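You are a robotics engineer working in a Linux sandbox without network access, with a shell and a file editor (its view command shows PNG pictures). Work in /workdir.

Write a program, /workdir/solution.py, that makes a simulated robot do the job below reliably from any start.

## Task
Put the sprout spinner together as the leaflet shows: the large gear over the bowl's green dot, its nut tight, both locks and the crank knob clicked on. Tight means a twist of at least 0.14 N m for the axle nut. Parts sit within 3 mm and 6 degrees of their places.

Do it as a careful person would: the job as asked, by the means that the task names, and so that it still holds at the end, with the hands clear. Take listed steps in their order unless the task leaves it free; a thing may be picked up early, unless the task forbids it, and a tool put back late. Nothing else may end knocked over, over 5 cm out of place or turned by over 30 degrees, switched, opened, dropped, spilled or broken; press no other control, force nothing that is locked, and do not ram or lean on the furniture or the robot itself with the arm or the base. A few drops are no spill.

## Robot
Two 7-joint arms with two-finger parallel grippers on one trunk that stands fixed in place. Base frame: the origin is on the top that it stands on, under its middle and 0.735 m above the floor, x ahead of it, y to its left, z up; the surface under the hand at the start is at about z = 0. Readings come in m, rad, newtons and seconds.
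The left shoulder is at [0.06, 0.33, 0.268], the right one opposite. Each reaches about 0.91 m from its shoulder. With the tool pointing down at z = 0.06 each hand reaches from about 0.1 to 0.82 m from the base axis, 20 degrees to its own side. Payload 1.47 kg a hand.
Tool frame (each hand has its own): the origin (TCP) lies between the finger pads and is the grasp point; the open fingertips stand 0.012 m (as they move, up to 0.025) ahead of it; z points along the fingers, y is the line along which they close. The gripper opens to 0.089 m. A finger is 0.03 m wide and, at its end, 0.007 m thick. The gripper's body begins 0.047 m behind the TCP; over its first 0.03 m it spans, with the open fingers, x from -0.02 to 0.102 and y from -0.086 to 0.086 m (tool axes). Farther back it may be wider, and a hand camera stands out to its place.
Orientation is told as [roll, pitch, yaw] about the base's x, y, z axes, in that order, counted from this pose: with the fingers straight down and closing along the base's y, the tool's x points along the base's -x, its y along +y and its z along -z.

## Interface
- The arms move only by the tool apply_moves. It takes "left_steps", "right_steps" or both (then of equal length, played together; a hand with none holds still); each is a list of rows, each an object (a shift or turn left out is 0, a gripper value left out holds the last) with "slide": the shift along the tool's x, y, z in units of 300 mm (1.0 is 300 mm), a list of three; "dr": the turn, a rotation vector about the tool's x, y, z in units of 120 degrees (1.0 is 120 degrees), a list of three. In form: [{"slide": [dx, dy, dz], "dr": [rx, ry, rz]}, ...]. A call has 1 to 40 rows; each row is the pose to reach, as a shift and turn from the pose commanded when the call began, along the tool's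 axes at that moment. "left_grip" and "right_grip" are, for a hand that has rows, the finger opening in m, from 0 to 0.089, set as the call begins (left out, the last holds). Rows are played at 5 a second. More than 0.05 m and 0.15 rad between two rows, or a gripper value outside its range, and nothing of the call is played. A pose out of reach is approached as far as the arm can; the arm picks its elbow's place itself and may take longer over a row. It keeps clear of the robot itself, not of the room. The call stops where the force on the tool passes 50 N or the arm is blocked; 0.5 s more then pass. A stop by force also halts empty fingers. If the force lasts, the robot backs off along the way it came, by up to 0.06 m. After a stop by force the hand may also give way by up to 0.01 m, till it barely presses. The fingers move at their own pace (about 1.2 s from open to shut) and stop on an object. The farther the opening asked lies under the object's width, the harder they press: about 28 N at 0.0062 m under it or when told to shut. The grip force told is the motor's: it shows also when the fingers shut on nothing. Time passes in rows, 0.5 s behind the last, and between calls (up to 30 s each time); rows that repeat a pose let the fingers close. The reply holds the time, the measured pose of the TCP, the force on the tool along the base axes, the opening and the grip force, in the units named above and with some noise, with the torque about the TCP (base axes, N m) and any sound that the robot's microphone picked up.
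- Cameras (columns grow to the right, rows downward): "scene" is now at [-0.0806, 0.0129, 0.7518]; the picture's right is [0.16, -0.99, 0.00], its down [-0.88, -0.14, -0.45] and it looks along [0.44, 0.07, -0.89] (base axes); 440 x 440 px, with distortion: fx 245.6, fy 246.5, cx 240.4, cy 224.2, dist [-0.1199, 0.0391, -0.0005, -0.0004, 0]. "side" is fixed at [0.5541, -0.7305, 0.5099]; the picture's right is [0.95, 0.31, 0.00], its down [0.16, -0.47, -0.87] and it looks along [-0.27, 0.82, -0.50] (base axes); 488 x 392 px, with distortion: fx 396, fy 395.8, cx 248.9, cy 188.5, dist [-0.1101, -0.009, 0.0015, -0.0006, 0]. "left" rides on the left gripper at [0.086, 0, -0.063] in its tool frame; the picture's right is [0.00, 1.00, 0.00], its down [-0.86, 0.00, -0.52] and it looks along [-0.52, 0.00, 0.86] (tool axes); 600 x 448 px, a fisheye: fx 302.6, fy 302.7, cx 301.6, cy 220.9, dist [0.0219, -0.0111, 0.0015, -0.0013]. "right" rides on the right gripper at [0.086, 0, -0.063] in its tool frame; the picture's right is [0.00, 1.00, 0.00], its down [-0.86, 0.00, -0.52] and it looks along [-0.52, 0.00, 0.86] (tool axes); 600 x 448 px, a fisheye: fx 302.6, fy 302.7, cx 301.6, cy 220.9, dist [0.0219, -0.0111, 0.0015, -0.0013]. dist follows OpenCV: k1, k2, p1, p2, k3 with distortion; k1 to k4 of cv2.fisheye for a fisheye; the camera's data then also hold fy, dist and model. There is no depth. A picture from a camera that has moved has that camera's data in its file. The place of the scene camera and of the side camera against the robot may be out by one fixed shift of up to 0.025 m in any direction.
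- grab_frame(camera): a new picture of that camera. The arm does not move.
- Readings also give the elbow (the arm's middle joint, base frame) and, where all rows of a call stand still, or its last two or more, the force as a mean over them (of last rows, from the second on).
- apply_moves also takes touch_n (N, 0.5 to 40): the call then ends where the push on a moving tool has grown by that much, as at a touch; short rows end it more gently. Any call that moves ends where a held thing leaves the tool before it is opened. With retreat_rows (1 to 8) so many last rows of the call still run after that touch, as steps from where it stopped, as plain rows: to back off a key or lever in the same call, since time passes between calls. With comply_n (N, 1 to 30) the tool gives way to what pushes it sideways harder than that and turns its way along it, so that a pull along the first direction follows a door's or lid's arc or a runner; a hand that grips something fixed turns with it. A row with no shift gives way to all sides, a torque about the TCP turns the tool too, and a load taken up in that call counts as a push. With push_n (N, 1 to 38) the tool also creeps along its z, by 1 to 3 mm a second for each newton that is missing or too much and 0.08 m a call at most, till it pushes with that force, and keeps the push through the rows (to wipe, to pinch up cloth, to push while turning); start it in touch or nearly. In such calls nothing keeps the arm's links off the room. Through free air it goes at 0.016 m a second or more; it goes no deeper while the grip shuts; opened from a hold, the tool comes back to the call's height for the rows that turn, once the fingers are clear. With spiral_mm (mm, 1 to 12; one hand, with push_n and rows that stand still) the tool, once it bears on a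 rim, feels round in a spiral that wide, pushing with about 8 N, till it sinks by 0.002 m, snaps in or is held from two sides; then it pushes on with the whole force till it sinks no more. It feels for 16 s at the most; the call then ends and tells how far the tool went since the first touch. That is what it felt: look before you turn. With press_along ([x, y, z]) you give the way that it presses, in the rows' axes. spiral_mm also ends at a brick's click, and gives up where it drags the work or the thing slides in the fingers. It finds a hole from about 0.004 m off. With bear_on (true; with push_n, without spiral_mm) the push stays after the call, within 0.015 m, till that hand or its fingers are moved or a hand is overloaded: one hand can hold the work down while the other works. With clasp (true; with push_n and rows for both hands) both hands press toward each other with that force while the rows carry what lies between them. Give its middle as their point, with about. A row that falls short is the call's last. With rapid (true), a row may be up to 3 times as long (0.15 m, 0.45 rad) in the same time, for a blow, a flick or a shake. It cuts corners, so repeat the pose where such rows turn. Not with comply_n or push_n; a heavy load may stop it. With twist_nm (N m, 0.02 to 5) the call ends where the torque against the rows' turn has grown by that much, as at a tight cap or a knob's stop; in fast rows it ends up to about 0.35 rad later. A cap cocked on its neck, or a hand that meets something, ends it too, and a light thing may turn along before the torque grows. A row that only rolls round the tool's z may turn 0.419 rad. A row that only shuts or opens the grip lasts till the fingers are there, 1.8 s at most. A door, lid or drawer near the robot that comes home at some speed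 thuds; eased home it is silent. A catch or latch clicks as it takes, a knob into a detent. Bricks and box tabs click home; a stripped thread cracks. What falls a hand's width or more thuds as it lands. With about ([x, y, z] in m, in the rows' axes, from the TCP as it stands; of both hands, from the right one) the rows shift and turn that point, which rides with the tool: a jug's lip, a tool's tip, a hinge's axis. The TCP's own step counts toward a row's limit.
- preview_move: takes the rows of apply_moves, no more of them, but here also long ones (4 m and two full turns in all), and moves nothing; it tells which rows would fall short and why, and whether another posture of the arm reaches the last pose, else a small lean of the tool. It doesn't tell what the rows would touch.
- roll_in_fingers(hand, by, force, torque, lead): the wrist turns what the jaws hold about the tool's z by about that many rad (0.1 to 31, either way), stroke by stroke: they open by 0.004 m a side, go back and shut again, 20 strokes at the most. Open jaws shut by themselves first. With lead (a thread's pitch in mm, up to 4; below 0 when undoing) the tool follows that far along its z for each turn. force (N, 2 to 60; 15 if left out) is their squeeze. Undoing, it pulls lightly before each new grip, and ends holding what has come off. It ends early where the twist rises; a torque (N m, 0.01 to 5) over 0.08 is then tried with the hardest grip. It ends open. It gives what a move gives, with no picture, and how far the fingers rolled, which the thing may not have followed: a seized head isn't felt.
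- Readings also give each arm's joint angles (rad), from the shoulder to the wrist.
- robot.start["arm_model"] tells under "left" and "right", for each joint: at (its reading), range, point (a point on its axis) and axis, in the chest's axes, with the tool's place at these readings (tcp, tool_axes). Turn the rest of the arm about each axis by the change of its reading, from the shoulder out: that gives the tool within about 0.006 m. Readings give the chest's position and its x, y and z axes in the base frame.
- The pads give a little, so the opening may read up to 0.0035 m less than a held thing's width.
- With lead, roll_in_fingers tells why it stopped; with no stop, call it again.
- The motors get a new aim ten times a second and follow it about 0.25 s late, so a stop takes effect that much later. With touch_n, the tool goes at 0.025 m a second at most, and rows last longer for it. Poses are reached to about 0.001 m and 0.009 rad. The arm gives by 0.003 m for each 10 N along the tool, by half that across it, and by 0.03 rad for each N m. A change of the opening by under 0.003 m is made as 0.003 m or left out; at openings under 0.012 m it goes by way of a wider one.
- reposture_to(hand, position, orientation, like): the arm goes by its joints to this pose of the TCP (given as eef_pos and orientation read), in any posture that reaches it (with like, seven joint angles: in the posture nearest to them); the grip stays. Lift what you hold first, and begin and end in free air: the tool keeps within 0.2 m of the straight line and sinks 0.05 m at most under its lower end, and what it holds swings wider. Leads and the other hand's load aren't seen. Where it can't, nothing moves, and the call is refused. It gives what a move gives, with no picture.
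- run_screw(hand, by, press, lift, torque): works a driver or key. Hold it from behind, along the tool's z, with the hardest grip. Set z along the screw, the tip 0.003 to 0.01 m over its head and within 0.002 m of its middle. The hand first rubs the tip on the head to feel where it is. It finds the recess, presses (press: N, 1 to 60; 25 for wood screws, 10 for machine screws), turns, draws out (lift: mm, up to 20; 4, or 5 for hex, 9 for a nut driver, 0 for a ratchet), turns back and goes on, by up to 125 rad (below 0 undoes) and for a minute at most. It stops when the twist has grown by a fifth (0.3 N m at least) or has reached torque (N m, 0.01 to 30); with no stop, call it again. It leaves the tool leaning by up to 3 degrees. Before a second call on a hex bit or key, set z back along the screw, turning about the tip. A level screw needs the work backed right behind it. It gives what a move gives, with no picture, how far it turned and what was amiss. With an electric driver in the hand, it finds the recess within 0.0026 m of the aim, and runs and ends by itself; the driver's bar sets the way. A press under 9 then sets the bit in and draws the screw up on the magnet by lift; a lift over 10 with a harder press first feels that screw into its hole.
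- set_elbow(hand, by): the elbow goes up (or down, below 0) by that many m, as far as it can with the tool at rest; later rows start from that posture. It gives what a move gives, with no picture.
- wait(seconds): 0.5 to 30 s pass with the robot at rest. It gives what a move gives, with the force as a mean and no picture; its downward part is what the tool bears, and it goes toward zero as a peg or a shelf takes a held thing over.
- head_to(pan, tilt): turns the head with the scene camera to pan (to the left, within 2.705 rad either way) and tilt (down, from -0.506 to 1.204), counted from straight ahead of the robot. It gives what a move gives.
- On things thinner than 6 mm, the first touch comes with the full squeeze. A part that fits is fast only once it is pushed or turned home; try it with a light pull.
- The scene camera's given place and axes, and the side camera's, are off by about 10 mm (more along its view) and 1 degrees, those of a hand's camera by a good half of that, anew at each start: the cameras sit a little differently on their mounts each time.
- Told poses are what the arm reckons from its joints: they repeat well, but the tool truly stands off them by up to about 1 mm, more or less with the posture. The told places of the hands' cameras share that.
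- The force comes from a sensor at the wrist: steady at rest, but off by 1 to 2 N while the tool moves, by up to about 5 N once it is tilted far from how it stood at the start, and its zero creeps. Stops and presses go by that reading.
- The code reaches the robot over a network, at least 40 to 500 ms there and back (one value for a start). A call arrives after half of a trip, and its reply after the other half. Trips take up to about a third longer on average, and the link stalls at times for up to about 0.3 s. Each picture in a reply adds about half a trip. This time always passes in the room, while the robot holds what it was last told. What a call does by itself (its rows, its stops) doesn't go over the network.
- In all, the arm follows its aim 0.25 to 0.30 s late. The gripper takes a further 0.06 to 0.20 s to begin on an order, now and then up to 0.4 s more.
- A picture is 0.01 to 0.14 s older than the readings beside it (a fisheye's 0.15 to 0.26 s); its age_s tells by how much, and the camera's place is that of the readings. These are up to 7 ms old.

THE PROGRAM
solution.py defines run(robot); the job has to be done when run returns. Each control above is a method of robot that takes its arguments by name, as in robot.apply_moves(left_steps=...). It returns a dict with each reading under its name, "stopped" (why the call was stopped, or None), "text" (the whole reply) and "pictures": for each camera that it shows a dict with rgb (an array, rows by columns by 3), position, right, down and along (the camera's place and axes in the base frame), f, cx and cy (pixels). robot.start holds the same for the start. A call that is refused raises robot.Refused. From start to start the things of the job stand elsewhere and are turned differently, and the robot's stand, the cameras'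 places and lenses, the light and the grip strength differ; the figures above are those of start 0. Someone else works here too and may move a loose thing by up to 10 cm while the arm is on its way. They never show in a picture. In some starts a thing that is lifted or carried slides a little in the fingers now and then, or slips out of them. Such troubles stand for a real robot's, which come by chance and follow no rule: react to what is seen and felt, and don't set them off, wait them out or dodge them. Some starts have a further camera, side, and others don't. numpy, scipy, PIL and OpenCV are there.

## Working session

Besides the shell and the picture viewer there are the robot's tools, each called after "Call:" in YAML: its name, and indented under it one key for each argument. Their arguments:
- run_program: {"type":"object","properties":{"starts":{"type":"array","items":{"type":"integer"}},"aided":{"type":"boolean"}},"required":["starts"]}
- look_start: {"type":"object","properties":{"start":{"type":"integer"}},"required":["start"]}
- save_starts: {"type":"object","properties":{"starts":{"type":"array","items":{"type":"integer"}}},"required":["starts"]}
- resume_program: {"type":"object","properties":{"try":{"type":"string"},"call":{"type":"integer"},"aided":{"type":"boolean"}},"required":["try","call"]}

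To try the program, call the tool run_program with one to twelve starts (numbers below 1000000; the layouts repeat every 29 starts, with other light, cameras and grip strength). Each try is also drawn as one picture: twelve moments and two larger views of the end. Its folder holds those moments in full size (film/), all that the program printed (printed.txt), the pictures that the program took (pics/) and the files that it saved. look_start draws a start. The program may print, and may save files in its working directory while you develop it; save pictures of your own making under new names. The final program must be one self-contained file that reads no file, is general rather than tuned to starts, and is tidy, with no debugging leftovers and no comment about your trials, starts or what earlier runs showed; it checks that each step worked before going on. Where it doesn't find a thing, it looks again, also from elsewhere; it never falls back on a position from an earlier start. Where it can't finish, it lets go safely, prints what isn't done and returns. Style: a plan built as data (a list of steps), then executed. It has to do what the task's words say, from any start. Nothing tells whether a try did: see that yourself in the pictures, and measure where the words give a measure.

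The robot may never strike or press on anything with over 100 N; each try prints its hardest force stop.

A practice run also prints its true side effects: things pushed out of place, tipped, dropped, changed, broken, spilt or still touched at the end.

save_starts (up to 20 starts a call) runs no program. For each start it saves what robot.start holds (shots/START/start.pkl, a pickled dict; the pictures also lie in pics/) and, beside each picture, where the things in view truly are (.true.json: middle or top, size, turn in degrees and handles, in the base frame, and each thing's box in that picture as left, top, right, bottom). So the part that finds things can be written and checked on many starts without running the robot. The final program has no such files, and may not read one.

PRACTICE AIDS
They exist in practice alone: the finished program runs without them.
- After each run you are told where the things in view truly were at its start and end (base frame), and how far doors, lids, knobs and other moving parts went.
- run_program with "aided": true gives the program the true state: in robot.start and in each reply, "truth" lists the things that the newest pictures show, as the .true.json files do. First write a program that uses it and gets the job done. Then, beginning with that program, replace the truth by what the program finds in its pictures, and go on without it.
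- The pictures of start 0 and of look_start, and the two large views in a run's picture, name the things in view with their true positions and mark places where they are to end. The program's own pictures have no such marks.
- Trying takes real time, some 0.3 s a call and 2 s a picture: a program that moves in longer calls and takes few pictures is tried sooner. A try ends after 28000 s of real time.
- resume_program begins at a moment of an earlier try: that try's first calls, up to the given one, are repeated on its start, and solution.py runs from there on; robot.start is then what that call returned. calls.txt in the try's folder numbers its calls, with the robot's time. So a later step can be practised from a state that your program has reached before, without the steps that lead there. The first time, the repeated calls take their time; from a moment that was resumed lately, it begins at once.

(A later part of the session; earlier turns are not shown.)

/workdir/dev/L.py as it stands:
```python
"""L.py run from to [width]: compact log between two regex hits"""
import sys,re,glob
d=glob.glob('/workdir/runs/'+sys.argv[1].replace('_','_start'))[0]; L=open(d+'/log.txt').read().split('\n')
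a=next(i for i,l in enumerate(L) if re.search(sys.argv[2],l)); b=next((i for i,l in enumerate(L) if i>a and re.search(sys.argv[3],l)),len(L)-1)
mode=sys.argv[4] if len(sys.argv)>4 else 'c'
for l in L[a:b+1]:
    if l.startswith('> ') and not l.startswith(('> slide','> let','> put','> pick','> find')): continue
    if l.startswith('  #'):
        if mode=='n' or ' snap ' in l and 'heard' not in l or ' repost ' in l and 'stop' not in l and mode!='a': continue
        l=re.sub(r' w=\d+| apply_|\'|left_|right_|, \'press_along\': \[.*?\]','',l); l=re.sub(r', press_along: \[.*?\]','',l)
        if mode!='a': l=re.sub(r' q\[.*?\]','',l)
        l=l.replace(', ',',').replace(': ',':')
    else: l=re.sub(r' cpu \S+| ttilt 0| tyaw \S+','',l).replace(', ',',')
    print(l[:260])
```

```bash
cd /workdir; python dev/L.py 028_119 "=== STEP 6" "=== STEP 7" c | cut -c1-230 | head -16; echo; python dev/L.py 028_126 "=== STEP 8" "=== STEP 9" c | cut -c1-230 | head -22; echo;  python dev/L.py 028_119 "=== STEP 12" "zzz" a | cut -c1-330 | head -20;  echo; python dev/L.py 028_118 "=== STEP 11" "=== STEP 12" n | cut -c1-230 | head -32
```

```text
=== STEP 6 click the first lock on call 201 t=356
< best_nearby q 0.55 lock mid[483.9,129.4,10.0] tilt 0.0 yaw -3.9 ERR[-1.1,-0.6,-0.0]
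< best_nearby q 0.62 lock mid[483.9,129.6,10.0] tilt 0.0 yaw -16.1 ERR[-1.1,-0.4,0.0]
> find_open_end lock
< locate lock mid[483.9,129.6,10.0] tilt 0.0 yaw -16.1 ERR[-1.1,-0.4,0.0]
< next_move right a-15 u7 d2.5 t15 SEAT
> pick_up lock right
  #212 t=383.2 {steps:1,grip:0.03} p[480.1,-330.2,360.7] F[0.2,0.5,0.0] M[-0.07,0.04,0.0] gap 29.7
  #218 t=398.4 {steps:12,touch_n:6} p[480.2,129.3,44.4] F[0.2,0.2,0.0] M[-0.03,0.06,0.01] gap 29.7
  #219 t=400.7 {steps:8,touch_n:6} p[481.5,130.3,37.2] F[0.0,-0.4,1.0] M[-0.04,0.11,0.02] gap 29.1 stopped in row 8 (right hand):the force on the tool changed by as much as was asked; the commanded pose now lies on the rows line,a
< pick_up TROUBLE the fingers met something on their way to the lock
PRINT click the first lock on: the fingers met something on their way to the lock
> let_go right
  #220 t=402.0 {steps:1,grip:0.0411} p[481.5,130.2,37.2] F[0.4,0.4,0.0] M[-0.05,0.08,0.0] gap 41.7
  #221 t=405.6 {steps:14,touch_n:12} p[465.4,124.6,99.9] F[0.5,0.4,0.0] M[-0.04,0.11,0.0] gap 41.7
  #222 t=407.3 {steps:1,grip:0.0888} p[465.5,124.7,99.8] F[0.5,0.4,0.0] M[-0.05,0.1,0.0] gap 88.5

=== STEP 8 small gear onto the shaft call 211 t=448
< best_nearby q 0.67 small gear mid[185.0,346.2,9.5] tilt 0.0 yaw 16.1 ERR[0.0,0.2,-0.5]
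< best_nearby q 0.65 small gear mid[185.2,346.2,9.5] tilt 0.0 yaw 16.2 ERR[0.2,0.2,-0.5]
< locate small gear mid[185.2,346.2,9.5] tilt 0.0 yaw 16.2 ERR[0.2,0.2,-0.5]
< next_move left a-30 u-1 d0.5 t30 SEAT
> pick_up small gear left
  #219 t=468.7 {steps:1,grip:0.0308} p[237.1,345.2,113.1] F[-0.3,-1.0,0.2] M[0.14,-0.03,-0.03] gap 30.8
  #222 t=474.2 {steps:12,touch_n:6} p[200.4,356.3,44.7] F[0.0,-0.8,-0.1] M[0.1,-0.01,-0.04] gap 30.4
  #223 t=476.6 {steps:7,touch_n:6} p[195.9,352.3,35.5] F[0.0,0.7,-0.6] M[0.07,0.05,-0.02] gap 30.4
  #224 t=477.9 {steps:2} p[196.3,352.6,35.2] F[-0.5,0.1,3.2] M[-0.03,0.0,-0.02] gap 30.4
  #225 t=479.3 {steps:2} p[196.7,352.9,34.4] F[0.7,1.2,2.9] M[-0.01,-0.07,0.02] gap 30.4
  #226 t=480.8 {steps:1,grip:0.0} p[195.6,352.2,33.3] F[-0.2,-0.6,-0.3] M[0.05,-0.01,-0.02] gap 23.6
< pick_up TROUBLE the fingers did not shut on the small gear as they should
PRINT small gear onto the shaft: the fingers did not shut on the small gear as they should
> let_go left
  #227 t=482.4 {steps:1,grip:0.0356} p[195.5,352.4,33.4] F[-1.1,0.5,-0.2] M[0.11,0.03,-0.05] gap 36.0
  #228 t=486.1 {steps:14,touch_n:12} p[222.9,370.5,89.6] F[-0.5,-0.5,-0.8] M[0.02,-0.03,0.0] gap 36.0
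  #229 t=488.2 {steps:1,grip:0.0888} p[222.8,370.4,89.4] F[-0.4,-0.4,-0.8] M[0.01,-0.01,0.0] gap 88.4
< best_nearby q 0.67 small gear mid[185.8,346.1,9.5] tilt 0.0 yaw 15.8 ERR[-0.2,0.1,-0.5]
< best_nearby q 0.64 small gear mid[185.9,346.0,9.5] tilt 0.0 yaw 15.7 ERR[-0.1,0.0,-0.5]
< locate small gear mid[185.9,346.0,9.5] tilt 0.0 yaw 15.7 ERR[-0.1,0.0,-0.5]
< next_move left a30 u-12 d3.0 t30 SEAT

=== STEP 12 take the hands clear call 467 t=1057
  #468 REFUSED reposture_to {hand:right} it found no way there; nothing moved
  #469 t=1061.7 repost {hand:right} p[127.4,-114.5,311.8] F[0.9,-0.3,0.0] M[0.04,0.12,0.1] gap 88.8 q[2.21,-0.6,0.2,2.79,-0.93,1.94,-0.35]
  #470 REFUSED reposture_to {hand:right} it found no way there; nothing moved
PRINT take the hands clear: the robot finds no way for the right arm
PRINT The spinner is put together.
=== END t=1062 wall 1981


=== STEP 11 click the knob onto the crank pin call 376 t=890
> find_crank_pin
   marks [1.75,2.069999933242798,4.179999828338623]
   refine q 0.68 seen 0.83 large gear mid[262.2,87.4,96.7] tilt 0.2 yaw -89.0 ERR[-0.8,-0.6,-0.8]
   marks [1.75,2.069999933242798,4.179999828338623]
< find_crank_pin large gear mid[262.3,87.4,96.7] tilt 0.0 yaw -89.0 ERR[-0.7,-0.6,-0.8]
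< best_nearby q 0.39 knob mid[460.5,-11.0,9.5] tilt 90.0 yaw 35.8 ERR[0.5,-0.0,-0.5] ttilt 90
< best_nearby q 0.44 knob mid[459.9,-11.0,9.5] tilt 90.0 yaw 38.8 ERR[-0.1,-0.0,-0.5] ttilt 90
< locate knob mid[459.9,-11.0,9.5] tilt 90.0 yaw 38.8 ERR[-0.1,-0.0,-0.5] ttilt 90
< next_move left a-90 u-0 d4.0 t10 SEAT
> pick_up knob left
< pick_up q 0.48 seen 1.00 knob mid[460.6,-11.8,59.4] tilt 89.8 yaw 38.7 ERR[0.6,-0.8,49.4] ttilt 90
< check_hold q 0.54 seen 0.51 far 0.54 change [0.0,0.1,0.4,0.0,-0.0,-0.0] knob mid[262.5,62.2,178.0] tilt 0.1 yaw 100.8 ERR[0.5,0.2,1.0] ttilt 1
< check_spinner False q 0.32 seen 0.11 lid mid[310.4,92.8,100.8] tilt 0.0 yaw -82.9 ERR[0.4,-1.2,0.8]
> find_spinner
   refine q 0.75 seen 0.70 lid mid[310.3,93.7,100.0] tilt 0.2 yaw 96.8 ERR[0.3,-0.3,0.0]
< carry_to TROUBLE no arm gets to where it is needed
PRINT click the knob onto the crank pin: no arm gets to where it is needed
> put_down left
< check_hold q 0.41 seen 0.49 far 0.42 change [-0.3,0.0,-0.1,-0.0,-0.0,-0.0] knob mid[240.2,-120.1,69.3] tilt 89.9 yaw -125.3 ERR[0.2,-1.1,0.3] ttilt 89
> let_go left
> find_crank_pin
   marks [1.0499999523162842,1.840000033378601,4.489999771118164]
   refine q 0.70 seen 0.80 large gear mid[262.2,87.7,96.3] tilt 0.1 yaw -89.2 ERR[-0.8,-0.3,-1.2]
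   marks [1.0499999523162842,1.840000033378601,4.489999771118164]
< find_crank_pin large gear mid[262.2,87.7,96.3] tilt 0.0 yaw -89.2 ERR[-0.8,-0.3,-1.2]
< best_nearby q 0.68 knob mid[240.0,-119.3,19.5] tilt 90.0 yaw -134.2 ERR[0.0,0.7,0.5] ttilt 90
< best_nearby q 0.62 knob mid[239.6,-119.3,19.5] tilt 90.0 yaw -134.0 ERR[-0.4,0.7,0.5] ttilt 90
< locate knob mid[239.6,-119.3,19.5] tilt 90.0 yaw -134.0 ERR[-0.4,0.7,0.5] ttilt 90
< next_move left a-75 u-3 d3.5 t15 SEAT
> pick_up knob left
< pick_up q 0.44 seen 1.00 knob mid[239.7,-119.8,69.0] tilt 90.0 yaw -133.8 ERR[-0.3,0.2,50.0] ttilt 90
```

Call:
run_program:
  starts: [128,129,130,131,132,133,134,135,136,137,138,139]
  aided: true

```text
start 128: the program ran to its end; ended at 882 s after 404 calls; force stops 0; side effects: none; picture: runs/029_start128/film.png
truly, at the start (base frame, m): spinner bowl middle [0.291, 0.311, 0.052], turned -90.0 degrees; spinner basket middle [0.186, 0.525, 0.04], turned -147.0 degrees; drive disc middle [0.437, 0.724, 0.033], turned 1.0 degrees; spinner lid middle [0.4, 0.0, 0.024], turned -90.0 degrees; small gear middle [0.181, 0.665, 0.02], turned 135.0 degrees; large gear middle [0.448, 0.154, 0.011], turned 4.0 degrees; lid lock middle [0.321, 0.552, 0.02], turned -31.0 degrees; lid lock middle [0.227, -0.165, 0.009], turned -179.0 degrees; axle nut middle [0.159, 0.09, 0.013], turned 7.0 degrees; black crank knob middle [0.355, -0.138, 0.019], turned 96.0 degrees; spinner parts board middle [0.34, -0.02, 0.005], turned -90.0 degrees; sprout spinner leaflet middle [0.618, 0.314, 0.133], turned -91.0 degrees; spinner parts board middle [0.31, 0.597, 0.005], turned -81.0 degrees
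truly, at the end (base frame, m): spinner bowl middle [0.291, 0.312, 0.052], turned -91.0 degrees; spinner basket middle [0.291, 0.312, 0.04], turned 157.0 degrees; drive disc middle [0.291, 0.312, 0.087], turned -80.0 degrees; spinner lid middle [0.291, 0.312, 0.1], turned -91.0 degrees; small gear middle [0.291, 0.312, 0.1], turned 162.0 degrees; large gear middle [0.243, 0.312, 0.101], turned 113.0 degrees; lid lock middle [0.289, 0.22, 0.101], turned -62.0 degrees; lid lock middle [0.292, 0.404, 0.101], turned 154.0 degrees; axle nut middle [0.243, 0.312, 0.118], turned 118.0 degrees; black crank knob middle [0.233, 0.336, 0.12], turned 74.0 degrees; sprout spinner leaflet middle [0.618, 0.314, 0.133], turned -91.0 degrees; spinner parts board middle [0.34, -0.02, 0.005], turned -90.0 degrees; napkin middle [0.281, -0.294, 0.022], its own corners [[0.389, -0.296, 0.006], [0.291, -0.258, 0.001], [0.171, -0.268, 0.001], [0.261, -0.352, 0.001]], 16% lying open; spinner parts board middle [0.31, 0.597, 0.005], turned -81.0 degrees
The spinner is put together.

start 129: the program ran to its end; ended at 898 s after 390 calls; force stops 0; side effects: none; picture: runs/029_start129/film.png
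truly, at the start (base frame, m): spinner bowl middle [0.328, -0.111, 0.052], turned -91.0 degrees; spinner basket middle [0.147, 0.143, 0.036], turned -63.0 degrees; drive disc middle [0.477, 0.218, 0.033], turned 53.0 degrees; spinner lid middle [0.369, -0.34, 0.024], turned 175.0 degrees; small gear middle [0.31, 0.033, 0.01], turned -17.0 degrees; large gear middle [0.326, -0.581, 0.016], turned 166.0 degrees; lid lock middle [0.216, 0.316, 0.02], turned 45.0 degrees; lid lock middle [0.17, -0.238, 0.01], turned 83.0 degrees; axle nut middle [0.221, -0.278, 0.023], turned 126.0 degrees; black crank knob middle [0.44, -0.46, 0.019], turned 61.0 degrees; spinner parts board middle [0.335, 0.183, 0.005], turned -93.0 degrees; sprout spinner leaflet middle [0.62, -0.125, 0.133], turned -87.0 degrees
truly, at the end (base frame, m): spinner bowl middle [0.328, -0.111, 0.052], turned -91.0 degrees; spinner basket middle [0.328, -0.111, 0.04], turned -34.0 degrees; drive disc middle [0.328, -0.111, 0.087], turned 16.0 degrees; spinner lid middle [0.328, -0.11, 0.1], turned -91.0 degrees; small gear middle [0.328, -0.111, 0.1], turned -46.0 degrees; large gear middle [0.28, -0.11, 0.101], turned 151.0 degrees; lid lock middle [0.33, -0.019, 0.101], turned 7.0 degrees; lid lock middle [0.326, -0.203, 0.101], turned 28.0 degrees; axle nut middle [0.28, -0.11, 0.118], turned 164.0 degrees; black crank knob middle [0.258, -0.097, 0.12], turned -152.0 degrees; spinner parts board middle [0.335, 0.183, 0.005], turned -93.0 degrees; sprout spinner leaflet middle [0.62, -0.125, 0.133], turned -87.0 degrees
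The spinner is put together.

start 130: the program ran to its end; ended at 1025 s after 467 calls; force stops 0; side effects: none; picture: runs/029_start130/film.png
truly, at the start (base frame, m): spinner bowl middle [0.283, -0.2, 0.052], turned -97.0 degrees; spinner basket middle [0.25, 0.038, 0.04], turned -98.0 degrees; drive disc middle [0.463, 0.156, 0.033], turned -88.0 degrees; spinner lid middle [0.414, -0.606, 0.024], turned 110.0 degrees; small gear middle [0.414, -0.051, 0.02], turned 140.0 degrees; large gear middle [0.132, -0.575, 0.016], turned 72.0 degrees; lid lock middle [0.299, 0.209, 0.02], turned -177.0 degrees; lid lock middle [0.208, -0.391, 0.02], turned 178.0 degrees; axle nut middle [0.376, -0.349, 0.013], turned -144.0 degrees; black crank knob middle [0.133, -0.5, 0.01], turned 85.0 degrees; sprout spinner leaflet middle [0.61, -0.231, 0.133], turned -90.0 degrees; spinner parts board middle [0.312, -0.517, 0.005], turned -90.0 degrees; spinner parts board middle [0.322, 0.089, 0.005], turned -98.0 degrees
truly, at the end (base frame, m): spinner bowl middle [0.282, -0.204, 0.052], turned -94.0 degrees; spinner basket middle [0.282, -0.204, 0.04], turned 124.0 degrees; drive disc middle [0.282, -0.204, 0.087], turned -157.0 degrees; spinner lid middle [0.282, -0.204, 0.1], turned -94.0 degrees; small gear middle [0.282, -0.204, 0.1], turned -36.0 degrees; large gear middle [0.234, -0.2, 0.101], turned -180.0 degrees; lid lock middle [0.29, -0.112, 0.101], turned -142.0 degrees; lid lock middle [0.275, -0.296, 0.101], turned -180.0 degrees; axle nut middle [0.234, -0.2, 0.118], turned -130.0 degrees; black crank knob middle [0.208, -0.2, 0.12], turned -34.0 degrees; sprout spinner leaflet middle [0.61, -0.231, 0.133], turned -90.0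 degrees; spinner parts board middle [0.322, 0.089, 0.005], turned -98.0 degrees
large gear onto the axle: the large gear slipped out of the fingers
click the knob onto the crank pin: the knob slipped out of the fingers
click the knob onto the crank pin: the knob slipped out of the fingers
The spinner is put together.

start 131: the program ran to its end; ended at 832 s after 367 calls; force stops 0; side effects: none; picture: runs/029_start131/film.png
truly, at the start (base frame, m): spinner bowl middle [0.285, -0.092, 0.052], turned -93.0 degrees; spinner basket middle [0.174, 0.146, 0.039], turned -82.0 degrees; drive disc middle [0.391, 0.306, 0.033], turned -166.0 degrees; spinner lid middle [0.368, -0.364, 0.024], turned -6.0 degrees; small gear middle [0.426, 0.049, 0.02], turned -148.0 degrees; large gear middle [0.164, -0.435, 0.017], turned -78.0 degrees; lid lock middle [0.343, 0.098, 0.02], turned -53.0 degrees; lid lock middle [0.226, -0.557, 0.02], turned 46.0 degrees; axle nut middle [0.361, -0.561, 0.023], turned 128.0 degrees; black crank knob middle [0.184, -0.236, 0.01], turned 166.0 degrees; spinner parts board middle [0.336, 0.183, 0.005], turned -92.0 degrees; sprout spinner leaflet middle [0.606, -0.075, 0.133], turned -91.0 degrees; spinner parts board middle [0.336, -0.448, 0.005], turned -89.0 degrees
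truly, at the end (base frame, m): spinner bowl middle [0.284, -0.092, 0.052], turned -93.0 degrees; spinner basket middle [0.284, -0.092, 0.04], turned -67.0 degrees; drive disc middle [0.284, -0.092, 0.087], turned 147.0 degrees; spinner lid middle [0.284, -0.091, 0.1], turned -93.0 degrees; small gear middle [0.284, -0.092, 0.1], turned -33.0 degrees; large gear middle [0.236, -0.089, 0.101], turned -62.0 degrees; lid lock middle [0.279, -0.183, 0.101], turned -53.0 degrees; lid lock middle [0.29, 0.0, 0.101], turned 150.0 degrees; axle nut middle [0.236, -0.089, 0.118], turned 145.0 degrees; black crank knob middle [0.249, -0.112, 0.12], turned -49.0 degrees; spinner parts board middle [0.336, 0.183, 0.005], turned -92.0 degrees; sprout spinner leaflet middle [0.606, -0.075, 0.133], turned -91.0 degrees; spinner parts board middle [0.336, -0.448, 0.005], turned -89.0 degrees
The spinner is put together.

start 132: the program ran to its end; ended at 911 s after 426 calls; force stops 0; side effects: none; picture: runs/029_start132/film.png
truly, at the start (base frame, m): spinner bowl middle [0.331, 0.006, 0.052], turned -93.0 degrees; spinner basket middle [0.19, 0.235, 0.04], turned -85.0 degrees; drive disc middle [0.26, 0.407, 0.033], turned -6.0 degrees; spinner lid middle [0.363, -0.279, 0.024], turned -85.0 degrees; small gear middle [0.187, 0.079, 0.01], turned -174.0 degrees; large gear middle [0.129, -0.205, 0.018], turned 86.0 degrees; lid lock middle [0.403, 0.171, 0.009], turned -5.0 degrees; lid lock middle [0.194, -0.354, 0.02], turned 129.0 degrees; axle nut middle [0.365, -0.489, 0.013], turned 109.0 degrees; black crank knob middle [0.228, -0.433, 0.02], turned -56.0 degrees; sprout spinner leaflet middle [0.601, -0.047, 0.133], turned -93.0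 degrees; spinner parts board middle [0.334, 0.332, 0.005], turned -93.0 degrees; spinner parts board middle [0.305, -0.305, 0.005], turned -85.0 degrees
truly, at the end (base frame, m): spinner bowl middle [0.331, 0.006, 0.052], turned -93.0 degrees; spinner basket middle [0.332, 0.006, 0.04], turned -95.0 degrees; drive disc middle [0.331, 0.006, 0.087], turned -92.0 degrees; spinner lid middle [0.332, 0.007, 0.1], turned -93.0 degrees; small gear middle [0.332, 0.006, 0.1], turned 28.0 degrees; large gear middle [0.284, 0.009, 0.101], turned -175.0 degrees; lid lock middle [0.327, -0.086, 0.101], turned -130.0 degrees; lid lock middle [0.336, 0.098, 0.101], turned 177.0 degrees; axle nut middle [0.284, 0.009, 0.118], turned -71.0 degrees; black crank knob middle [0.258, 0.007, 0.12], turned -151.0 degrees; spinner parts board middle [0.305, -0.304, 0.005], turned -85.0 degrees; spinner parts board middle [0.334, 0.332, 0.005], turned -93.0 degrees; sprout spinner leaflet middle [0.601, -0.047, 0.133], turned -93.0 degrees
The spinner is put together.

start 133: the program ran to its end; ended at 974 s after 423 calls; force stops 0; side effects: none; picture: runs/029_start133/film.png
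truly, at the start (base frame, m): spinner bowl middle [0.327, -0.202, 0.052], turned -90.0 degrees; spinner basket middle [0.234, 0.085, 0.04], turned 100.0 degrees; drive disc middle [0.33, 0.293, 0.03], turned 161.0 degrees; spinner lid middle [0.442, -0.577, 0.024], turned 72.0 degrees; small gear middle [0.467, -0.084, 0.01], turned 61.0 degrees; large gear middle [0.245, -0.522, 0.021], turned 105.0 degrees; lid lock middle [0.21, -0.081, 0.01], turned -81.0 degrees; lid lock middle [0.181, -0.396, 0.01], turned -26.0 degrees; axle nut middle [0.166, -0.463, 0.013], turned -68.0 degrees; black crank knob middle [0.318, -0.368, 0.014], turned 86.0 degrees; sprout spinner leaflet middle [0.615, -0.22, 0.133], turned -90.0 degrees; napkin middle [0.282, -0.794, 0.022], its own corners [[0.389, -0.796, 0.006], [0.292, -0.758, 0.001], [0.171, -0.768, 0.001], [0.261, -0.852, 0.001]], 16% lying open; spinner parts board middle [0.333, 0.129, 0.005], turned -85.0 degrees; spinner parts board middle [0.34, -0.52, 0.005], turned -90.0 degrees
truly, at the end (base frame, m): spinner bowl middle [0.327, -0.202, 0.052], turned -89.0 degrees; spinner basket middle [0.328, -0.202, 0.04], turned -26.0 degrees; drive disc middle [0.327, -0.202, 0.087], turned -178.0 degrees; spinner lid middle [0.328, -0.202, 0.1], turned -89.0 degrees; small gear middle [0.328, -0.202, 0.1], turned 65.0 degrees; large gear middle [0.28, -0.202, 0.101], turned -147.0 degrees; lid lock middle [0.327, -0.11, 0.101], turned -61.0 degrees; lid lock middle [0.328, -0.294, 0.101], turned -11.0 degrees; axle nut middle [0.279, -0.202, 0.118], turned 29.0 degrees; black crank knob middle [0.258, -0.216, 0.12], turned -111.0 degrees; sprout spinner leaflet middle [0.615, -0.22, 0.133], turned -90.0 degrees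; spinner parts board middle [0.333, 0.129, 0.005], turned -85.0 degrees; spinner parts board middle [0.34, -0.52, 0.005], turned -90.0 degrees
The spinner is put together.

start 134: the program ran to its end; ended at 824 s after 369 calls; force stops 0; side effects: none; picture: runs/029_start134/film.png
truly, at the start (base frame, m): spinner bowl middle [0.314, -0.088, 0.052], turned -86.0 degrees; spinner basket middle [0.186, 0.137, 0.04], turned -60.0 degrees; drive disc middle [0.372, 0.295, 0.033], turned 167.0 degrees; spinner lid middle [0.419, -0.467, 0.024], turned -28.0 degrees; small gear middle [0.425, 0.158, 0.02], turned -144.0 degrees; large gear middle [0.202, -0.304, 0.021], turned 112.0 degrees; lid lock middle [0.136, 0.248, 0.01], turned 75.0 degrees; lid lock middle [0.432, -0.222, 0.01], turned -55.0 degrees; axle nut middle [0.233, -0.507, 0.023], turned 25.0 degrees; black crank knob middle [0.208, -0.58, 0.01], turned 156.0 degrees; spinner parts board middle [0.306, 0.217, 0.005], turned -81.0 degrees; sprout spinner leaflet middle [0.628, -0.106, 0.133], turned -88.0 degrees; spinner parts board middle [0.34, -0.42, 0.005], turned -90.0 degrees
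truly, at the end (base frame, m): spinner bowl middle [0.314, -0.088, 0.052], turned -86.0 degrees; drive disc middle [0.314, -0.088, 0.087], turned 127.0 degrees; spinner lid middle [0.314, -0.089, 0.1], turned -86.0 degrees; small gear middle [0.314, -0.089, 0.1], turned -53.0 degrees; large gear middle [0.266, -0.092, 0.101], turned 82.0 degrees; lid lock middle [0.308, 0.003, 0.101], turned 28.0 degrees; lid lock middle [0.32, -0.18, 0.101], turned -80.0 degrees; axle nut middle [0.266, -0.092, 0.118], turned 53.0 degrees; black crank knob middle [0.27, -0.066, 0.12], turned 87.0 degrees
The spinner is put together.

start 135: the program ran to its end; ended at 908 s after 410 calls; force stops 0; side effects: none; picture: runs/029_start135/film.png
truly, at the start (base frame, m): spinner bowl middle [0.335, 0.299, 0.052], turned -82.0 degrees; spinner basket middle [0.16, 0.527, 0.039], turned -6.0 degrees; drive disc middle [0.356, 0.735, 0.032], turned -93.0 degrees; spinner lid middle [0.404, -0.084, 0.024], turned 11.0 degrees; small gear middle [0.474, 0.653, 0.02], turned -24.0 degrees; large gear middle [0.127, 0.074, 0.016], turned -117.0 degrees; lid lock middle [0.421, 0.429, 0.009], turned 174.0 degrees; lid lock middle [0.254, -0.207, 0.01], turned -54.0 degrees; axle nut middle [0.236, 0.044, 0.023], turned 140.0 degrees; black crank knob middle [0.198, -0.113, 0.02], turned 36.0 degrees; spinner parts board middle [0.329, 0.594, 0.005], turned -95.0 degrees; spinner parts board middle [0.313, 0.007, 0.005], turned -85.0 degrees; sprout spinner leaflet middle [0.613, 0.267, 0.133], turned -92.0 degrees
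truly, at the end (base frame, m): spinner bowl middle [0.334, 0.3, 0.052], turned -83.0 degrees; spinner basket middle [0.334, 0.3, 0.04], turned -97.0 degrees; drive disc middle [0.334, 0.301, 0.087], turned -65.0 degrees; spinner lid middle [0.334, 0.3, 0.1], turned -83.0 degrees; small gear middle [0.334, 0.3, 0.1], turned 53.0 degrees; large gear middle [0.287, 0.294, 0.101], turned -66.0 degrees; lid lock middle [0.345, 0.209, 0.101], turned -14.0 degrees; lid lock middle [0.323, 0.392, 0.101], turned -71.0 degrees; axle nut middle [0.286, 0.294, 0.118], turned -127.0 degrees; black crank knob middle [0.297, 0.27, 0.12], turned -106.0 degrees; spinner parts board middle [0.313, 0.007, 0.005], turned -85.0 degrees; napkin middle [0.281, -0.294, 0.022], its own corners [[0.389, -0.296, 0.006], [0.291, -0.258, 0.001], [0.171, -0.268, 0.001], [0.261, -0.352, 0.001]], 16% lying open
The spinner is put together.

start 136: the program ran to its end; ended at 854 s after 380 calls; force stops 0; side effects: none; picture: runs/029_start136/film.png
truly, at the start (base frame, m): spinner bowl middle [0.322, -0.156, 0.052], turned -88.0 degrees; spinner basket middle [0.224, 0.061, 0.04], turned -101.0 degrees; drive disc middle [0.428, 0.241, 0.033], turned -46.0 degrees; spinner lid middle [0.415, -0.546, 0.024], turned 108.0 degrees; small gear middle [0.179, -0.106, 0.01], turned -128.0 degrees; large gear middle [0.204, -0.51, 0.021], turned -170.0 degrees; lid lock middle [0.446, 0.122, 0.02], turned -130.0 degrees; lid lock middle [0.155, -0.579, 0.009], turned -98.0 degrees; axle nut middle [0.223, -0.641, 0.013], turned 142.0 degrees; black crank knob middle [0.262, -0.294, 0.01], turned 143.0 degrees; napkin middle [0.282, -0.744, 0.022], its own corners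 [[0.389, -0.746, 0.006], [0.292, -0.708, 0.001], [0.171, -0.718, 0.001], [0.261, -0.802, 0.001]], 16% lying open; sprout spinner leaflet middle [0.622, -0.185, 0.133], turned -90.0 degrees; spinner parts board middle [0.333, 0.159, 0.005], turned -84.0 degrees; spinner parts board middle [0.325, -0.468, 0.005], turned -90.0 degrees
truly, at the end (base frame, m): spinner bowl middle [0.321, -0.157, 0.052], turned -88.0 degrees; spinner basket middle [0.321, -0.157, 0.04], turned -156.0 degrees; drive disc middle [0.32, -0.157, 0.087], turned -82.0 degrees; spinner lid middle [0.321, -0.156, 0.1], turned -88.0 degrees; small gear middle [0.32, -0.157, 0.1], turned 38.0 degrees; large gear middle [0.273, -0.158, 0.101], turned -96.0 degrees; lid lock middle [0.318, -0.065, 0.101], turned -155.0 degrees; lid lock middle [0.323, -0.249, 0.101], turned -119.0 degrees; axle nut middle [0.273, -0.158, 0.118], turned 155.0 degrees; black crank knob middle [0.27, -0.183, 0.12], turned -84.0 degrees; sprout spinner leaflet middle [0.622, -0.185, 0.133], turned -90.0 degrees; spinner parts board middle [0.333, 0.159, 0.005], turned -84.0 degrees
click the first lock on: no arm gets to where it is needed
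The spinner is put together.

start 137: the program ran to its end; ended at 928 s after 364 calls; force stops 0; side effects: none; picture: runs/029_start137/film.png
truly, at the start (base frame, m): spinner bowl middle [0.341, -0.114, 0.052], turned -80.0 degrees; spinner basket middle [0.2, 0.151, 0.04], turned 2.0 degrees; drive disc middle [0.464, 0.231, 0.033], turned 159.0 degrees; spinner lid middle [0.4, -0.4, 0.024], turned -90.0 degrees; small gear middle [0.381, 0.09, 0.02], turned -104.0 degrees; large gear middle [0.164, -0.443, 0.016], turned -92.0 degrees; lid lock middle [0.3, 0.306, 0.02], turned -171.0 degrees; lid lock middle [0.204, -0.576, 0.01], turned 89.0 degrees; axle nut middle [0.253, -0.472, 0.023], turned -138.0 degrees; black crank knob middle [0.232, -0.267, 0.01], turned -28.0 degrees; sprout spinner leaflet middle [0.628, -0.122, 0.133], turned -89.0 degrees; spinner parts board middle [0.32, 0.204, 0.005], turned -89.0 degrees; spinner parts board middle [0.34, -0.42, 0.005], turned -90.0 degrees
truly, at the end (base frame, m): spinner bowl middle [0.344, -0.116, 0.052], turned -85.0 degrees; spinner basket middle [0.345, -0.117, 0.04], turned -29.0 degrees; drive disc middle [0.344, -0.117, 0.087], turned 77.0 degrees; spinner lid middle [0.344, -0.116, 0.1], turned -85.0 degrees; small gear middle [0.344, -0.117, 0.1], turned 130.0 degrees; large gear middle [0.297, -0.12, 0.101], turned 70.0 degrees; lid lock middle [0.336, -0.025, 0.101], turned -174.0 degrees; lid lock middle [0.353, -0.208, 0.101], turned -141.0 degrees; axle nut middle [0.297, -0.121, 0.118], turned -27.0 degrees; black crank knob middle [0.306, -0.096, 0.12], turned 45.0 degrees; spinner parts board middle [0.32, 0.204, 0.005], turned -89.0 degrees
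The spinner is put together.

start 138: the program ran to its end; ended at 956 s after 412 calls; force stops 0; side effects: none; picture: runs/029_start138/film.png
truly, at the start (base frame, m): spinner bowl middle [0.317, -0.214, 0.052], turned -86.0 degrees; spinner basket middle [0.169, 0.002, 0.04], turned -8.0 degrees; drive disc middle [0.438, 0.207, 0.033], turned -118.0 degrees; spinner lid middle [0.487, -0.548, 0.024], turned 171.0 degrees; small gear middle [0.351, 0.041, 0.02], turned 25.0 degrees; large gear middle [0.257, -0.574, 0.021], turned -47.0 degrees; lid lock middle [0.278, 0.26, 0.012], turned 171.0 degrees; lid lock middle [0.345, -0.352, 0.01], turned -168.0 degrees; axle nut middle [0.171, -0.503, 0.013], turned 67.0 degrees; black crank knob middle [0.221, -0.678, 0.02], turned -167.0 degrees; spinner parts board middle [0.311, 0.098, 0.005], turned -96.0 degrees; sprout spinner leaflet middle [0.621, -0.208, 0.133], turned -88.0 degrees; spinner parts board middle [0.339, -0.541, 0.005], turned -87.0 degrees
truly, at the end (base frame, m): spinner bowl middle [0.314, -0.215, 0.052], turned -93.0 degrees; spinner basket middle [0.314, -0.215, 0.04], turned 2.0 degrees; drive disc middle [0.314, -0.215, 0.087], turned 154.0 degrees; spinner lid middle [0.314, -0.215, 0.1], turned -93.0 degrees; small gear middle [0.314, -0.215, 0.1], turned -146.0 degrees; large gear middle [0.266, -0.212, 0.101], turned 27.0 degrees; lid lock middle [0.319, -0.123, 0.101], turned -81.0 degrees; lid lock middle [0.31, -0.307, 0.101], turned -141.0 degrees; axle nut middle [0.266, -0.213, 0.118], turned -60.0 degrees; black crank knob middle [0.29, -0.2, 0.12], turned 44.0 degrees; sprout spinner leaflet middle [0.621, -0.208, 0.133], turned -88.0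 degrees; spinner parts board middle [0.311, 0.098, 0.005], turned -96.0 degrees
The spinner is put together.

start 139: the program ran to its end; ended at 1014 s after 435 calls; force stops 0; side effects: none; picture: runs/029_start139/film.png
truly, at the start (base frame, m): spinner bowl middle [0.318, -0.195, 0.052], turned -89.0 degrees; spinner basket middle [0.148, 0.175, 0.039], turned -48.0 degrees; drive disc middle [0.357, 0.208, 0.033], turned 117.0 degrees; spinner lid middle [0.396, -0.535, 0.024], turned -96.0 degrees; small gear middle [0.352, 0.039, 0.02], turned 24.0 degrees; large gear middle [0.168, -0.393, 0.019], turned -84.0 degrees; lid lock middle [0.43, -0.104, 0.01], turned -123.0 degrees; lid lock middle [0.155, -0.607, 0.009], turned -6.0 degrees; axle nut middle [0.451, -0.27, 0.013], turned -98.0 degrees; black crank knob middle [0.197, -0.503, 0.019], turned 11.0 degrees; napkin middle [0.282, -0.794, 0.022], its own corners [[0.389, -0.796, 0.006], [0.292, -0.758, 0.001], [0.171, -0.768, 0.001], [0.261, -0.852, 0.001]], 16% lying open; spinner parts board middle [0.305, 0.075, 0.005], turned -92.0 degrees; spinner parts board middle [0.315, -0.483, 0.005], turned -98.0 degrees; sprout spinner leaflet middle [0.608, -0.205, 0.133], turned -88.0 degrees
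truly, at the end (base frame, m): spinner bowl middle [0.316, -0.192, 0.052], turned -93.0 degrees; spinner basket middle [0.316, -0.192, 0.04], turned -47.0 degrees; drive disc middle [0.316, -0.192, 0.087], turned 135.0 degrees; spinner lid middle [0.316, -0.192, 0.1], turned -93.0 degrees; small gear middle [0.316, -0.192, 0.1], turned 136.0 degrees; large gear middle [0.268, -0.19, 0.101], turned 82.0 degrees; lid lock middle [0.311, -0.284, 0.101], turned -160.0 degrees; lid lock middle [0.32, -0.1, 0.101], turned 41.0 degrees; axle nut middle [0.268, -0.19, 0.118], turned -32.0 degrees; black crank knob middle [0.271, -0.164, 0.12], turned 93.0 degrees
drive disc onto the basket: the drive disc slipped out of the fingers
large gear onto the axle: the large gear is no longer where it was
The spinner is put together.
```

```bash
cd /workdir; cat dev/src/00_head.py dev/src/10_geometry.py dev/src/20_kinematics.py; cat dev/build.py
```

```text
"""Puts the sprout spinner together with two arms.

PLAN, at the end of this file, lists the leaflet's steps. For each step the robot finds the part in its hand
cameras, plans a grip that suits both the part's resting place and its seat (setting it down in between where
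none does), fits the part by feel and then checks it. Lengths are in metres unless a table says millimetres.
"""
import contextlib
import copy
import functools
import itertools
import math
import re
from dataclasses import dataclass, field

import cv2
import numpy as np
from scipy import ndimage
from scipy.linalg import block_diag
from scipy.spatial.transform import Rotation

MM = 0.001
DEG = math.pi / 180
X, Y, Z = np.eye(3)


class Trouble(Exception):
    """An action did not have the effect it should have."""


class Blocked(Trouble):
    """An arm does not get to a pose."""


class Lost(Trouble):
    """A part is not where it was thought to be, and has to be searched for."""

    def __init__(self, thing, why):
        super().__init__(f'the {thing.kind.name} is lost: {why}')
        thing.tries, thing.certain = 0, False
# ---------------------------------------------------------------- geometry

def length(v):
    return np.sqrt(dot(v, v))


def unit(v):
    return np.asarray(v, float) / np.maximum(length(v), 1e-12)[..., None]


def dot(a, b):
    return np.einsum('...i,...i', a, b)


def wrap(angle, period=2 * math.pi):
    return (angle + period / 2) % period - period / 2


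def ramp(value, zero, one):
    """Goes from 0 to 1 while the value goes from `zero` to `one`."""
    return np.clip((value - zero) / (one - zero), 0, 1)


def circle(count):
    return np.arange(count) * 2 * math.pi / count


def heading(angle):
    return np.stack([np.cos(angle), np.sin(angle), np.zeros_like(angle)], -1)


def turn(axis, angle):
    """Rotation matrices about one axis, for an angle or an array of them."""
    angle = np.asarray(angle, float)[..., None, None]
    x, y, z = unit(axis)
    k = np.array([[0, -z, y], [z, 0, -x], [-y, x, 0]])
    return np.eye(3) + np.sin(angle) * k + (1 - np.cos(angle)) * (k @ k)


def apply(R, v):
    return (R @ np.asarray(v)[..., None])[..., 0]


def angle_about(axis, a, b):
    """The turn about the axis that takes a toward b."""
    return np.arctan2(dot(axis, np.cross(a, b)), dot(a, b) - dot(a, axis) * dot(b, axis))


def angle_between(a, b):
    return math.acos(np.clip(unit(a) @ unit(b), -1, 1))


def pose(R=np.eye(3), p=np.zeros(3)):
    """Homogeneous matrices from rotations and positions."""
    T = np.zeros(np.broadcast_shapes(np.shape(R)[:-2], np.shape(p)[:-1]) + (4, 4))
    T[..., :3, :3], T[..., :3, 3], T[..., 3, 3] = R, p, 1
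    return T


def shift(v):
    return pose(p=v)


def spin(axis, angle):
    return pose(turn(axis, angle))


def twist(v):
    """The pose made of a shift v[:3] and a rotation vector v[3:]."""
    return pose(Rotation.from_rotvec(v[3:]).as_matrix(), v[:3])


def untwist(T):
    return np.r_[T[:3, 3], Rotation.from_matrix(T[:3, :3]).as_rotvec()]


def inverse(T):
    return np.linalg.inv(T)


def carry(T, points):
    """Points given in the frames T, in the frame that T is given in."""
    points = np.asarray(points, float)
    if points.ndim == 1:
        return apply(T[..., :3, :3], points) + T[..., :3, 3]
    return points @ T[..., :3, :3].swapaxes(-1, -2) + T[..., None, :3, 3]


def place_of(T):
    return T[..., :3, 3]


def axis_of(T):
    return T[..., :3, 2]


def yaw_of(T):
    return math.atan2(T[1, 0] - T[0, 1], T[0, 0] + T[1, 1])


def tilt_of(T):
    return angle_between(axis_of(T), Z)


def euler_angles(R):
    """Roll, pitch and yaw, also where the pitch is a right angle."""
    yaw = math.atan2(R[1, 0], R[0, 0])
    R = turn(Z, -yaw) @ R
    return [math.atan2(-R[1, 2], R[1, 1]), math.atan2(-R[2, 0], R[0, 0]), yaw]


def levelled(T):
    return pose(turn(Z, yaw_of(T)), place_of(T))


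def squared(T):
    """The frame turned about its own z till its y is level."""
    return T @ spin(Z, angle_about(Z, Y, np.cross(T[2, :3], Z)))


def about(point, T):
    """The motion T, made about a point instead of the origin."""
    return shift(point) @ T @ shift(-np.asarray(point))


def line(start, end, step, swing):
    """Poses from just after `start` to `end`, at most `step` and `swing` apart."""
    way = untwist(inverse(start) @ end)
    count = max(1, math.ceil(length(way[:3]) / step), math.ceil(length(way[3:]) / swing))
    return [start @ twist(way * (i + 1) / count) for i in range(count)]


@dataclass(frozen=True)
class Solid:
    """An upright frustum, in millimetres, drawn out to a rounded box by `core` and hollow if it has a `wall`."""
    z: tuple
    r: tuple
    at: tuple = (0, 0)
    core: tuple = (0, 0)
    wall: float = 0

    def distance(self, points):
        p = points / MM
        (z0, z1), (r0, r1) = self.z, self.r
        dx, dy = abs(p[..., 0] - self.at[0]) - self.core[0], abs(p[..., 1] - self.at[1]) - self.core[1]
        side = np.hypot(np.maximum(dx, 0), np.maximum(dy, 0)) + np.minimum(np.maximum(dx, dy), 0)
        side = side - r0 - (r1 - r0) * ramp(p[..., 2], z0, z1)
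        if self.wall:
            side = np.maximum(side, -self.wall - side)
        end = np.maximum(z0 - p[..., 2], p[..., 2] - z1)
        return (np.hypot(np.maximum(side, 0), np.maximum(end, 0)) + np.minimum(np.maximum(side, end), 0)) * MM

    def rims(self):
        """Points round the lower and the upper edge, and the outward direction at each."""
        (a, b), radius = self.core, max(self.r)
        steps = math.ceil(2 + 1.5 * math.sqrt(radius))
        cores, outs = [], []
        for quarter, (start, end) in enumerate(zip([(a, -b), (a, b), (-a, b), (-a, -b)],
                                                   [(a, b), (-a, b), (-a, -b), (a, -b)])):
            straight = np.linspace(start, end, math.ceil(math.dist(start, end) / 4), endpoint=False)
            cores += [*straight, *[end] * steps]
            outs += [quarter] * len(straight) + [quarter + i / steps for i in range(steps)]
        outs = heading(np.array(outs) * math.pi / 2)
        cores = np.c_[np.add(cores, self.at), np.zeros(len(outs))]
        return np.stack([(cores + r * outs + z * Z) * MM for z, r in zip(self.z, self.r)]), outs


def rod(z0, z1, r0, r1=None, **more):
    return Solid((z0, z1), (r0, r1 or r0), **more)
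# ---------------------------------------------------------------- the robot's shape and kinematics

FINGERS_DOWN = np.diag([-1.0, 1.0, -1.0])
WIDEST = 0.0888
PAD_HALF_WIDTH, PAD_LENGTH = 15 * MM, 32 * MM
JOINT_MARGINS = np.array([0.08, 0.08, 0.08, 0.04, 0.08, 0.08, 0.15])

# Balls that fill a finger: x, outward from the pad, back from the tip, radius (mm).
FINGER = [(x, out, 0.2, 0.2) for x in (-14.8, 14.8) for out in (0.8, 6.8)]
FINGER += [(x, 3.5, back, 3.5) for back in (3.5, 11) for x in (-11.5, -6, 0, 6, 11.5)]
FINGER += [(x, 6, back, 6) for back in (21, 29, 37) for x in (-9, 0, 9)]
FINGER += [(x, out, back, r) for out, back, r in ((9, 45, 9), (17, 55, 10), (26, 65, 11), (30, 75, 12)) for x in (-9, 9)]
# Balls that fill the gripper's body, its plug and its camera: x, y, z in the tool frame, radius (mm).
BODY = [(0, y, -76, 26) for y in (-30, 0, 30)] + [(0, y, z, 38) for y in (-22, 22) for z in (-110, -140)]
BODY += [(0, 0, -175, 46), (0, 0, -215, 48), (0, 0, -255, 50), (50, 0, -100, 18)]
BODY += [(-47, y, z, 15) for y in (-8, 8) for z in (-89, -108)]
BODY += [(x, y, z, 14) for x in (78, 94) for y in (-10, 10) for z in (-66, -88)]
HAND_BULK = np.array([(0, 0, -20, 65), (30, 0, -85, 90), (0, 0, -170, 60), (0, 0, -240, 60)]) * MM


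def fingertip(gap):
    """How far the tips stand ahead of the TCP: the fingers swing on links as they open."""
    return math.sqrt(0.055 ** 2 - (gap / 2 - 0.009) ** 2) - 0.0297


def finger_balls(gap):
    x, out, back, radius = np.array(FINGER).T * MM
    return np.concatenate([np.c_[x, side * (gap / 2 + out), fingertip(gap) - back, radius] for side in (-1, 1)])


def hand_balls(*gaps):
    return np.concatenate([np.array(BODY) * MM] + [finger_balls(gap) for gap in gaps])


def moved_balls(T, balls):
    centres = carry(T, balls[:, :3])
    return np.concatenate([centres, np.broadcast_to(balls[:, 3:], centres.shape[:-1] + (1,))], -1)


class Chain:
    """Kinematics of one arm. The inverse keeps the elbow upright over the line from shoulder to wrist."""

    def __init__(self, model, chest, axes):
        axes = np.array(axes)
        self.low, self.high = np.array(model['range']).T
        self.low[5] = 0  # The arm finds no way back from a wrist bent the other way.
        self.point = np.array(chest) + np.array(model['point']) @ axes
        self.axis = unit(np.array(model['axis']) @ axes)
        self.tool = pose(Rotation.from_matrix((np.array(model['tool_axes']) @ axes).T).as_matrix(),
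                         np.array(chest) + np.array(model['tcp']) @ axes)
        to_zero = np.array(self.links(-np.array(model['at'])))
        self.point = apply(to_zero[:, :3, :3], self.point) + place_of(to_zero)
        self.axis, self.tool = apply(to_zero[:, :3, :3], self.axis), to_zero[6] @ self.tool
        self.shoulder, _, upper, elbow, wrist, _, _ = self.point
        fore = wrist + dot(elbow - wrist, self.axis[4]) * self.axis[4]
        self.column = np.array([[*self.shoulder[:2], z, 0.058] for z in np.linspace(0.03, self.shoulder[2], 7)])
        self.keep_out = np.array([[*self.shoulder[:2], z, 0.084] for z in np.linspace(0.054, self.shoulder[2], 7)])
        out = self.axis[1] * np.sign(self.axis[1] @ self.shoulder)
        self.inner = [(1, self.shoulder + t * (upper - self.shoulder) - aside * out, 0.06)
                      for t, aside in ((0, 0), (0, 0.07), (0.3, 0.06), (0.45, 0), (0.7, 0))]
        self.outer = [(2, elbow + aside * out, 0.05) for aside in (-0.052, 0, 0.052)]
        self.outer += [(2, self.shoulder + 0.85 * (upper - self.shoulder) - 0.02 * out, 0.055)]
        self.outer += [(3, (elbow + fore) / 2 + 0.15 * (wrist - fore) + 0.065 * out, 0.04)]
        self.outer += [(3, fore + t * (wrist - fore) + aside * out, 0.055)
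                       for t, aside in ((0.3, 0.035), (0.35, 0), (0.6, 0), (0.8, 0))]
        self.outer += [(4, wrist + aside * out, 0.05) for aside in (-0.02, 0.04)]

    def links(self, q):
        """For postures q, each link's motion away from the zero posture."""
        motions = [about(self.point[j], spin(self.axis[j], q[..., j])) for j in range(7)]
        return list(itertools.accumulate(motions, np.matmul))

    def forward(self, q):
        return self.links(q)[6] @ self.tool

    def balls(self, q):
        """Balls that fill the upper arm, and balls that fill the arm from the elbow to the wrist."""
        links = self.links(q)
        return [np.concatenate([moved_balls(links[j], np.r_[p, r][None]) for j, p, r in group], -2)
                for group in (self.inner, self.outer)]

    def solve(self, tools, q7):
        """The postures that bring the wrist to its place for given last joints, and by how much each is askew."""
        a, (S, _, _, E, W, _, G) = self.axis, self.point
        hand = tools @ inverse(self.tool) @ about(G, spin(a[6], -q7))
        reach, pitch_axis, roll_axis = carry(hand, W) - S, hand[..., :3, :3] @ a[5], hand[..., :3, :3] @ a[6]
        with np.errstate(invalid='ignore'):
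            bend = np.arccos((dot(reach, reach) - dot(W - E, W - E) - dot(E - S, E - S)) / (2 * length(W - E) * length(E - S)))
        q4 = angle_about(a[3], W - E, E - S) % (2 * math.pi) + bend
        q1 = angle_about(a[0], E - S, reach)
        q2 = angle_about(a[1], turn(a[3], q4) @ (W - E) + E - S, apply(turn(a[0], -q1), reach))
        to_forearm = turn(a[3], -q4) @ turn(a[1], -q2) @ turn(a[0], -q1)
        pitch_axis, roll_axis = apply(to_forearm, pitch_axis), apply(to_forearm, roll_axis)
        q5 = angle_about(a[4], a[5], pitch_axis)
        q6 = angle_about(a[5], a[6], apply(turn(a[4], -q5), roll_axis))
        return np.stack(np.broadcast_arrays(q1, q2, 0, q4, q5, q6, q7), -1), pitch_axis @ a[4]

    def strain(self, q):
        """How awkward postures are: wrist twisted, arm stretched, joints near their ends. Infinite out of range."""
        room = np.minimum(q - self.low, self.high - q)
        strain = 0.3 * q[..., 4] ** 2 + 3 * ramp(q[..., 3], 1.0, 0.4) ** 2 + 2 * (ramp(room, 0.35, 0) ** 2).sum(-1)
        return np.where((room > JOINT_MARGINS).all(-1) & (abs(q[..., 4]) < 2), strain, np.inf)

    def postures(self, tools):
        """The easiest posture for each tool pose; NaN where there is none."""
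        q7 = np.linspace(self.low[6], self.high[6], 33)
        askew = self.solve(tools[:, None], q7)[1]
        which, at = np.nonzero(askew[:, :-1] * askew[:, 1:] < 0)
        before, after = askew[which, at], askew[which, at + 1]
        found, askew = self.solve(tools[which], q7[at] + (q7[1] - q7[0]) * before / (before - after))
        strain, best = np.where(abs(askew) < 0.01, self.strain(found), np.inf), np.full((len(tools), 7), np.nan)
        for i in np.argsort(-strain):
            if np.isfinite(strain[i]):
                best[which[i]] = found[i]
        return best

    def posture(self, tool):
        q = self.postures(tool[None])[0]
        return q if np.isfinite(q).all() else None
import sys,glob,os
def source(extra=()):
    files=sorted(glob.glob('/workdir/dev/src/[0-9]*.py'))
    return '\n\n'.join(open(f).read() for f in files+list(extra))
if __name__=='__main__':
    s=source(sys.argv[1:]); open('/workdir/solution.py','w').write(s); compile(s,'solution.py','exec'); print(len(s.split('\n')),'lines')
```

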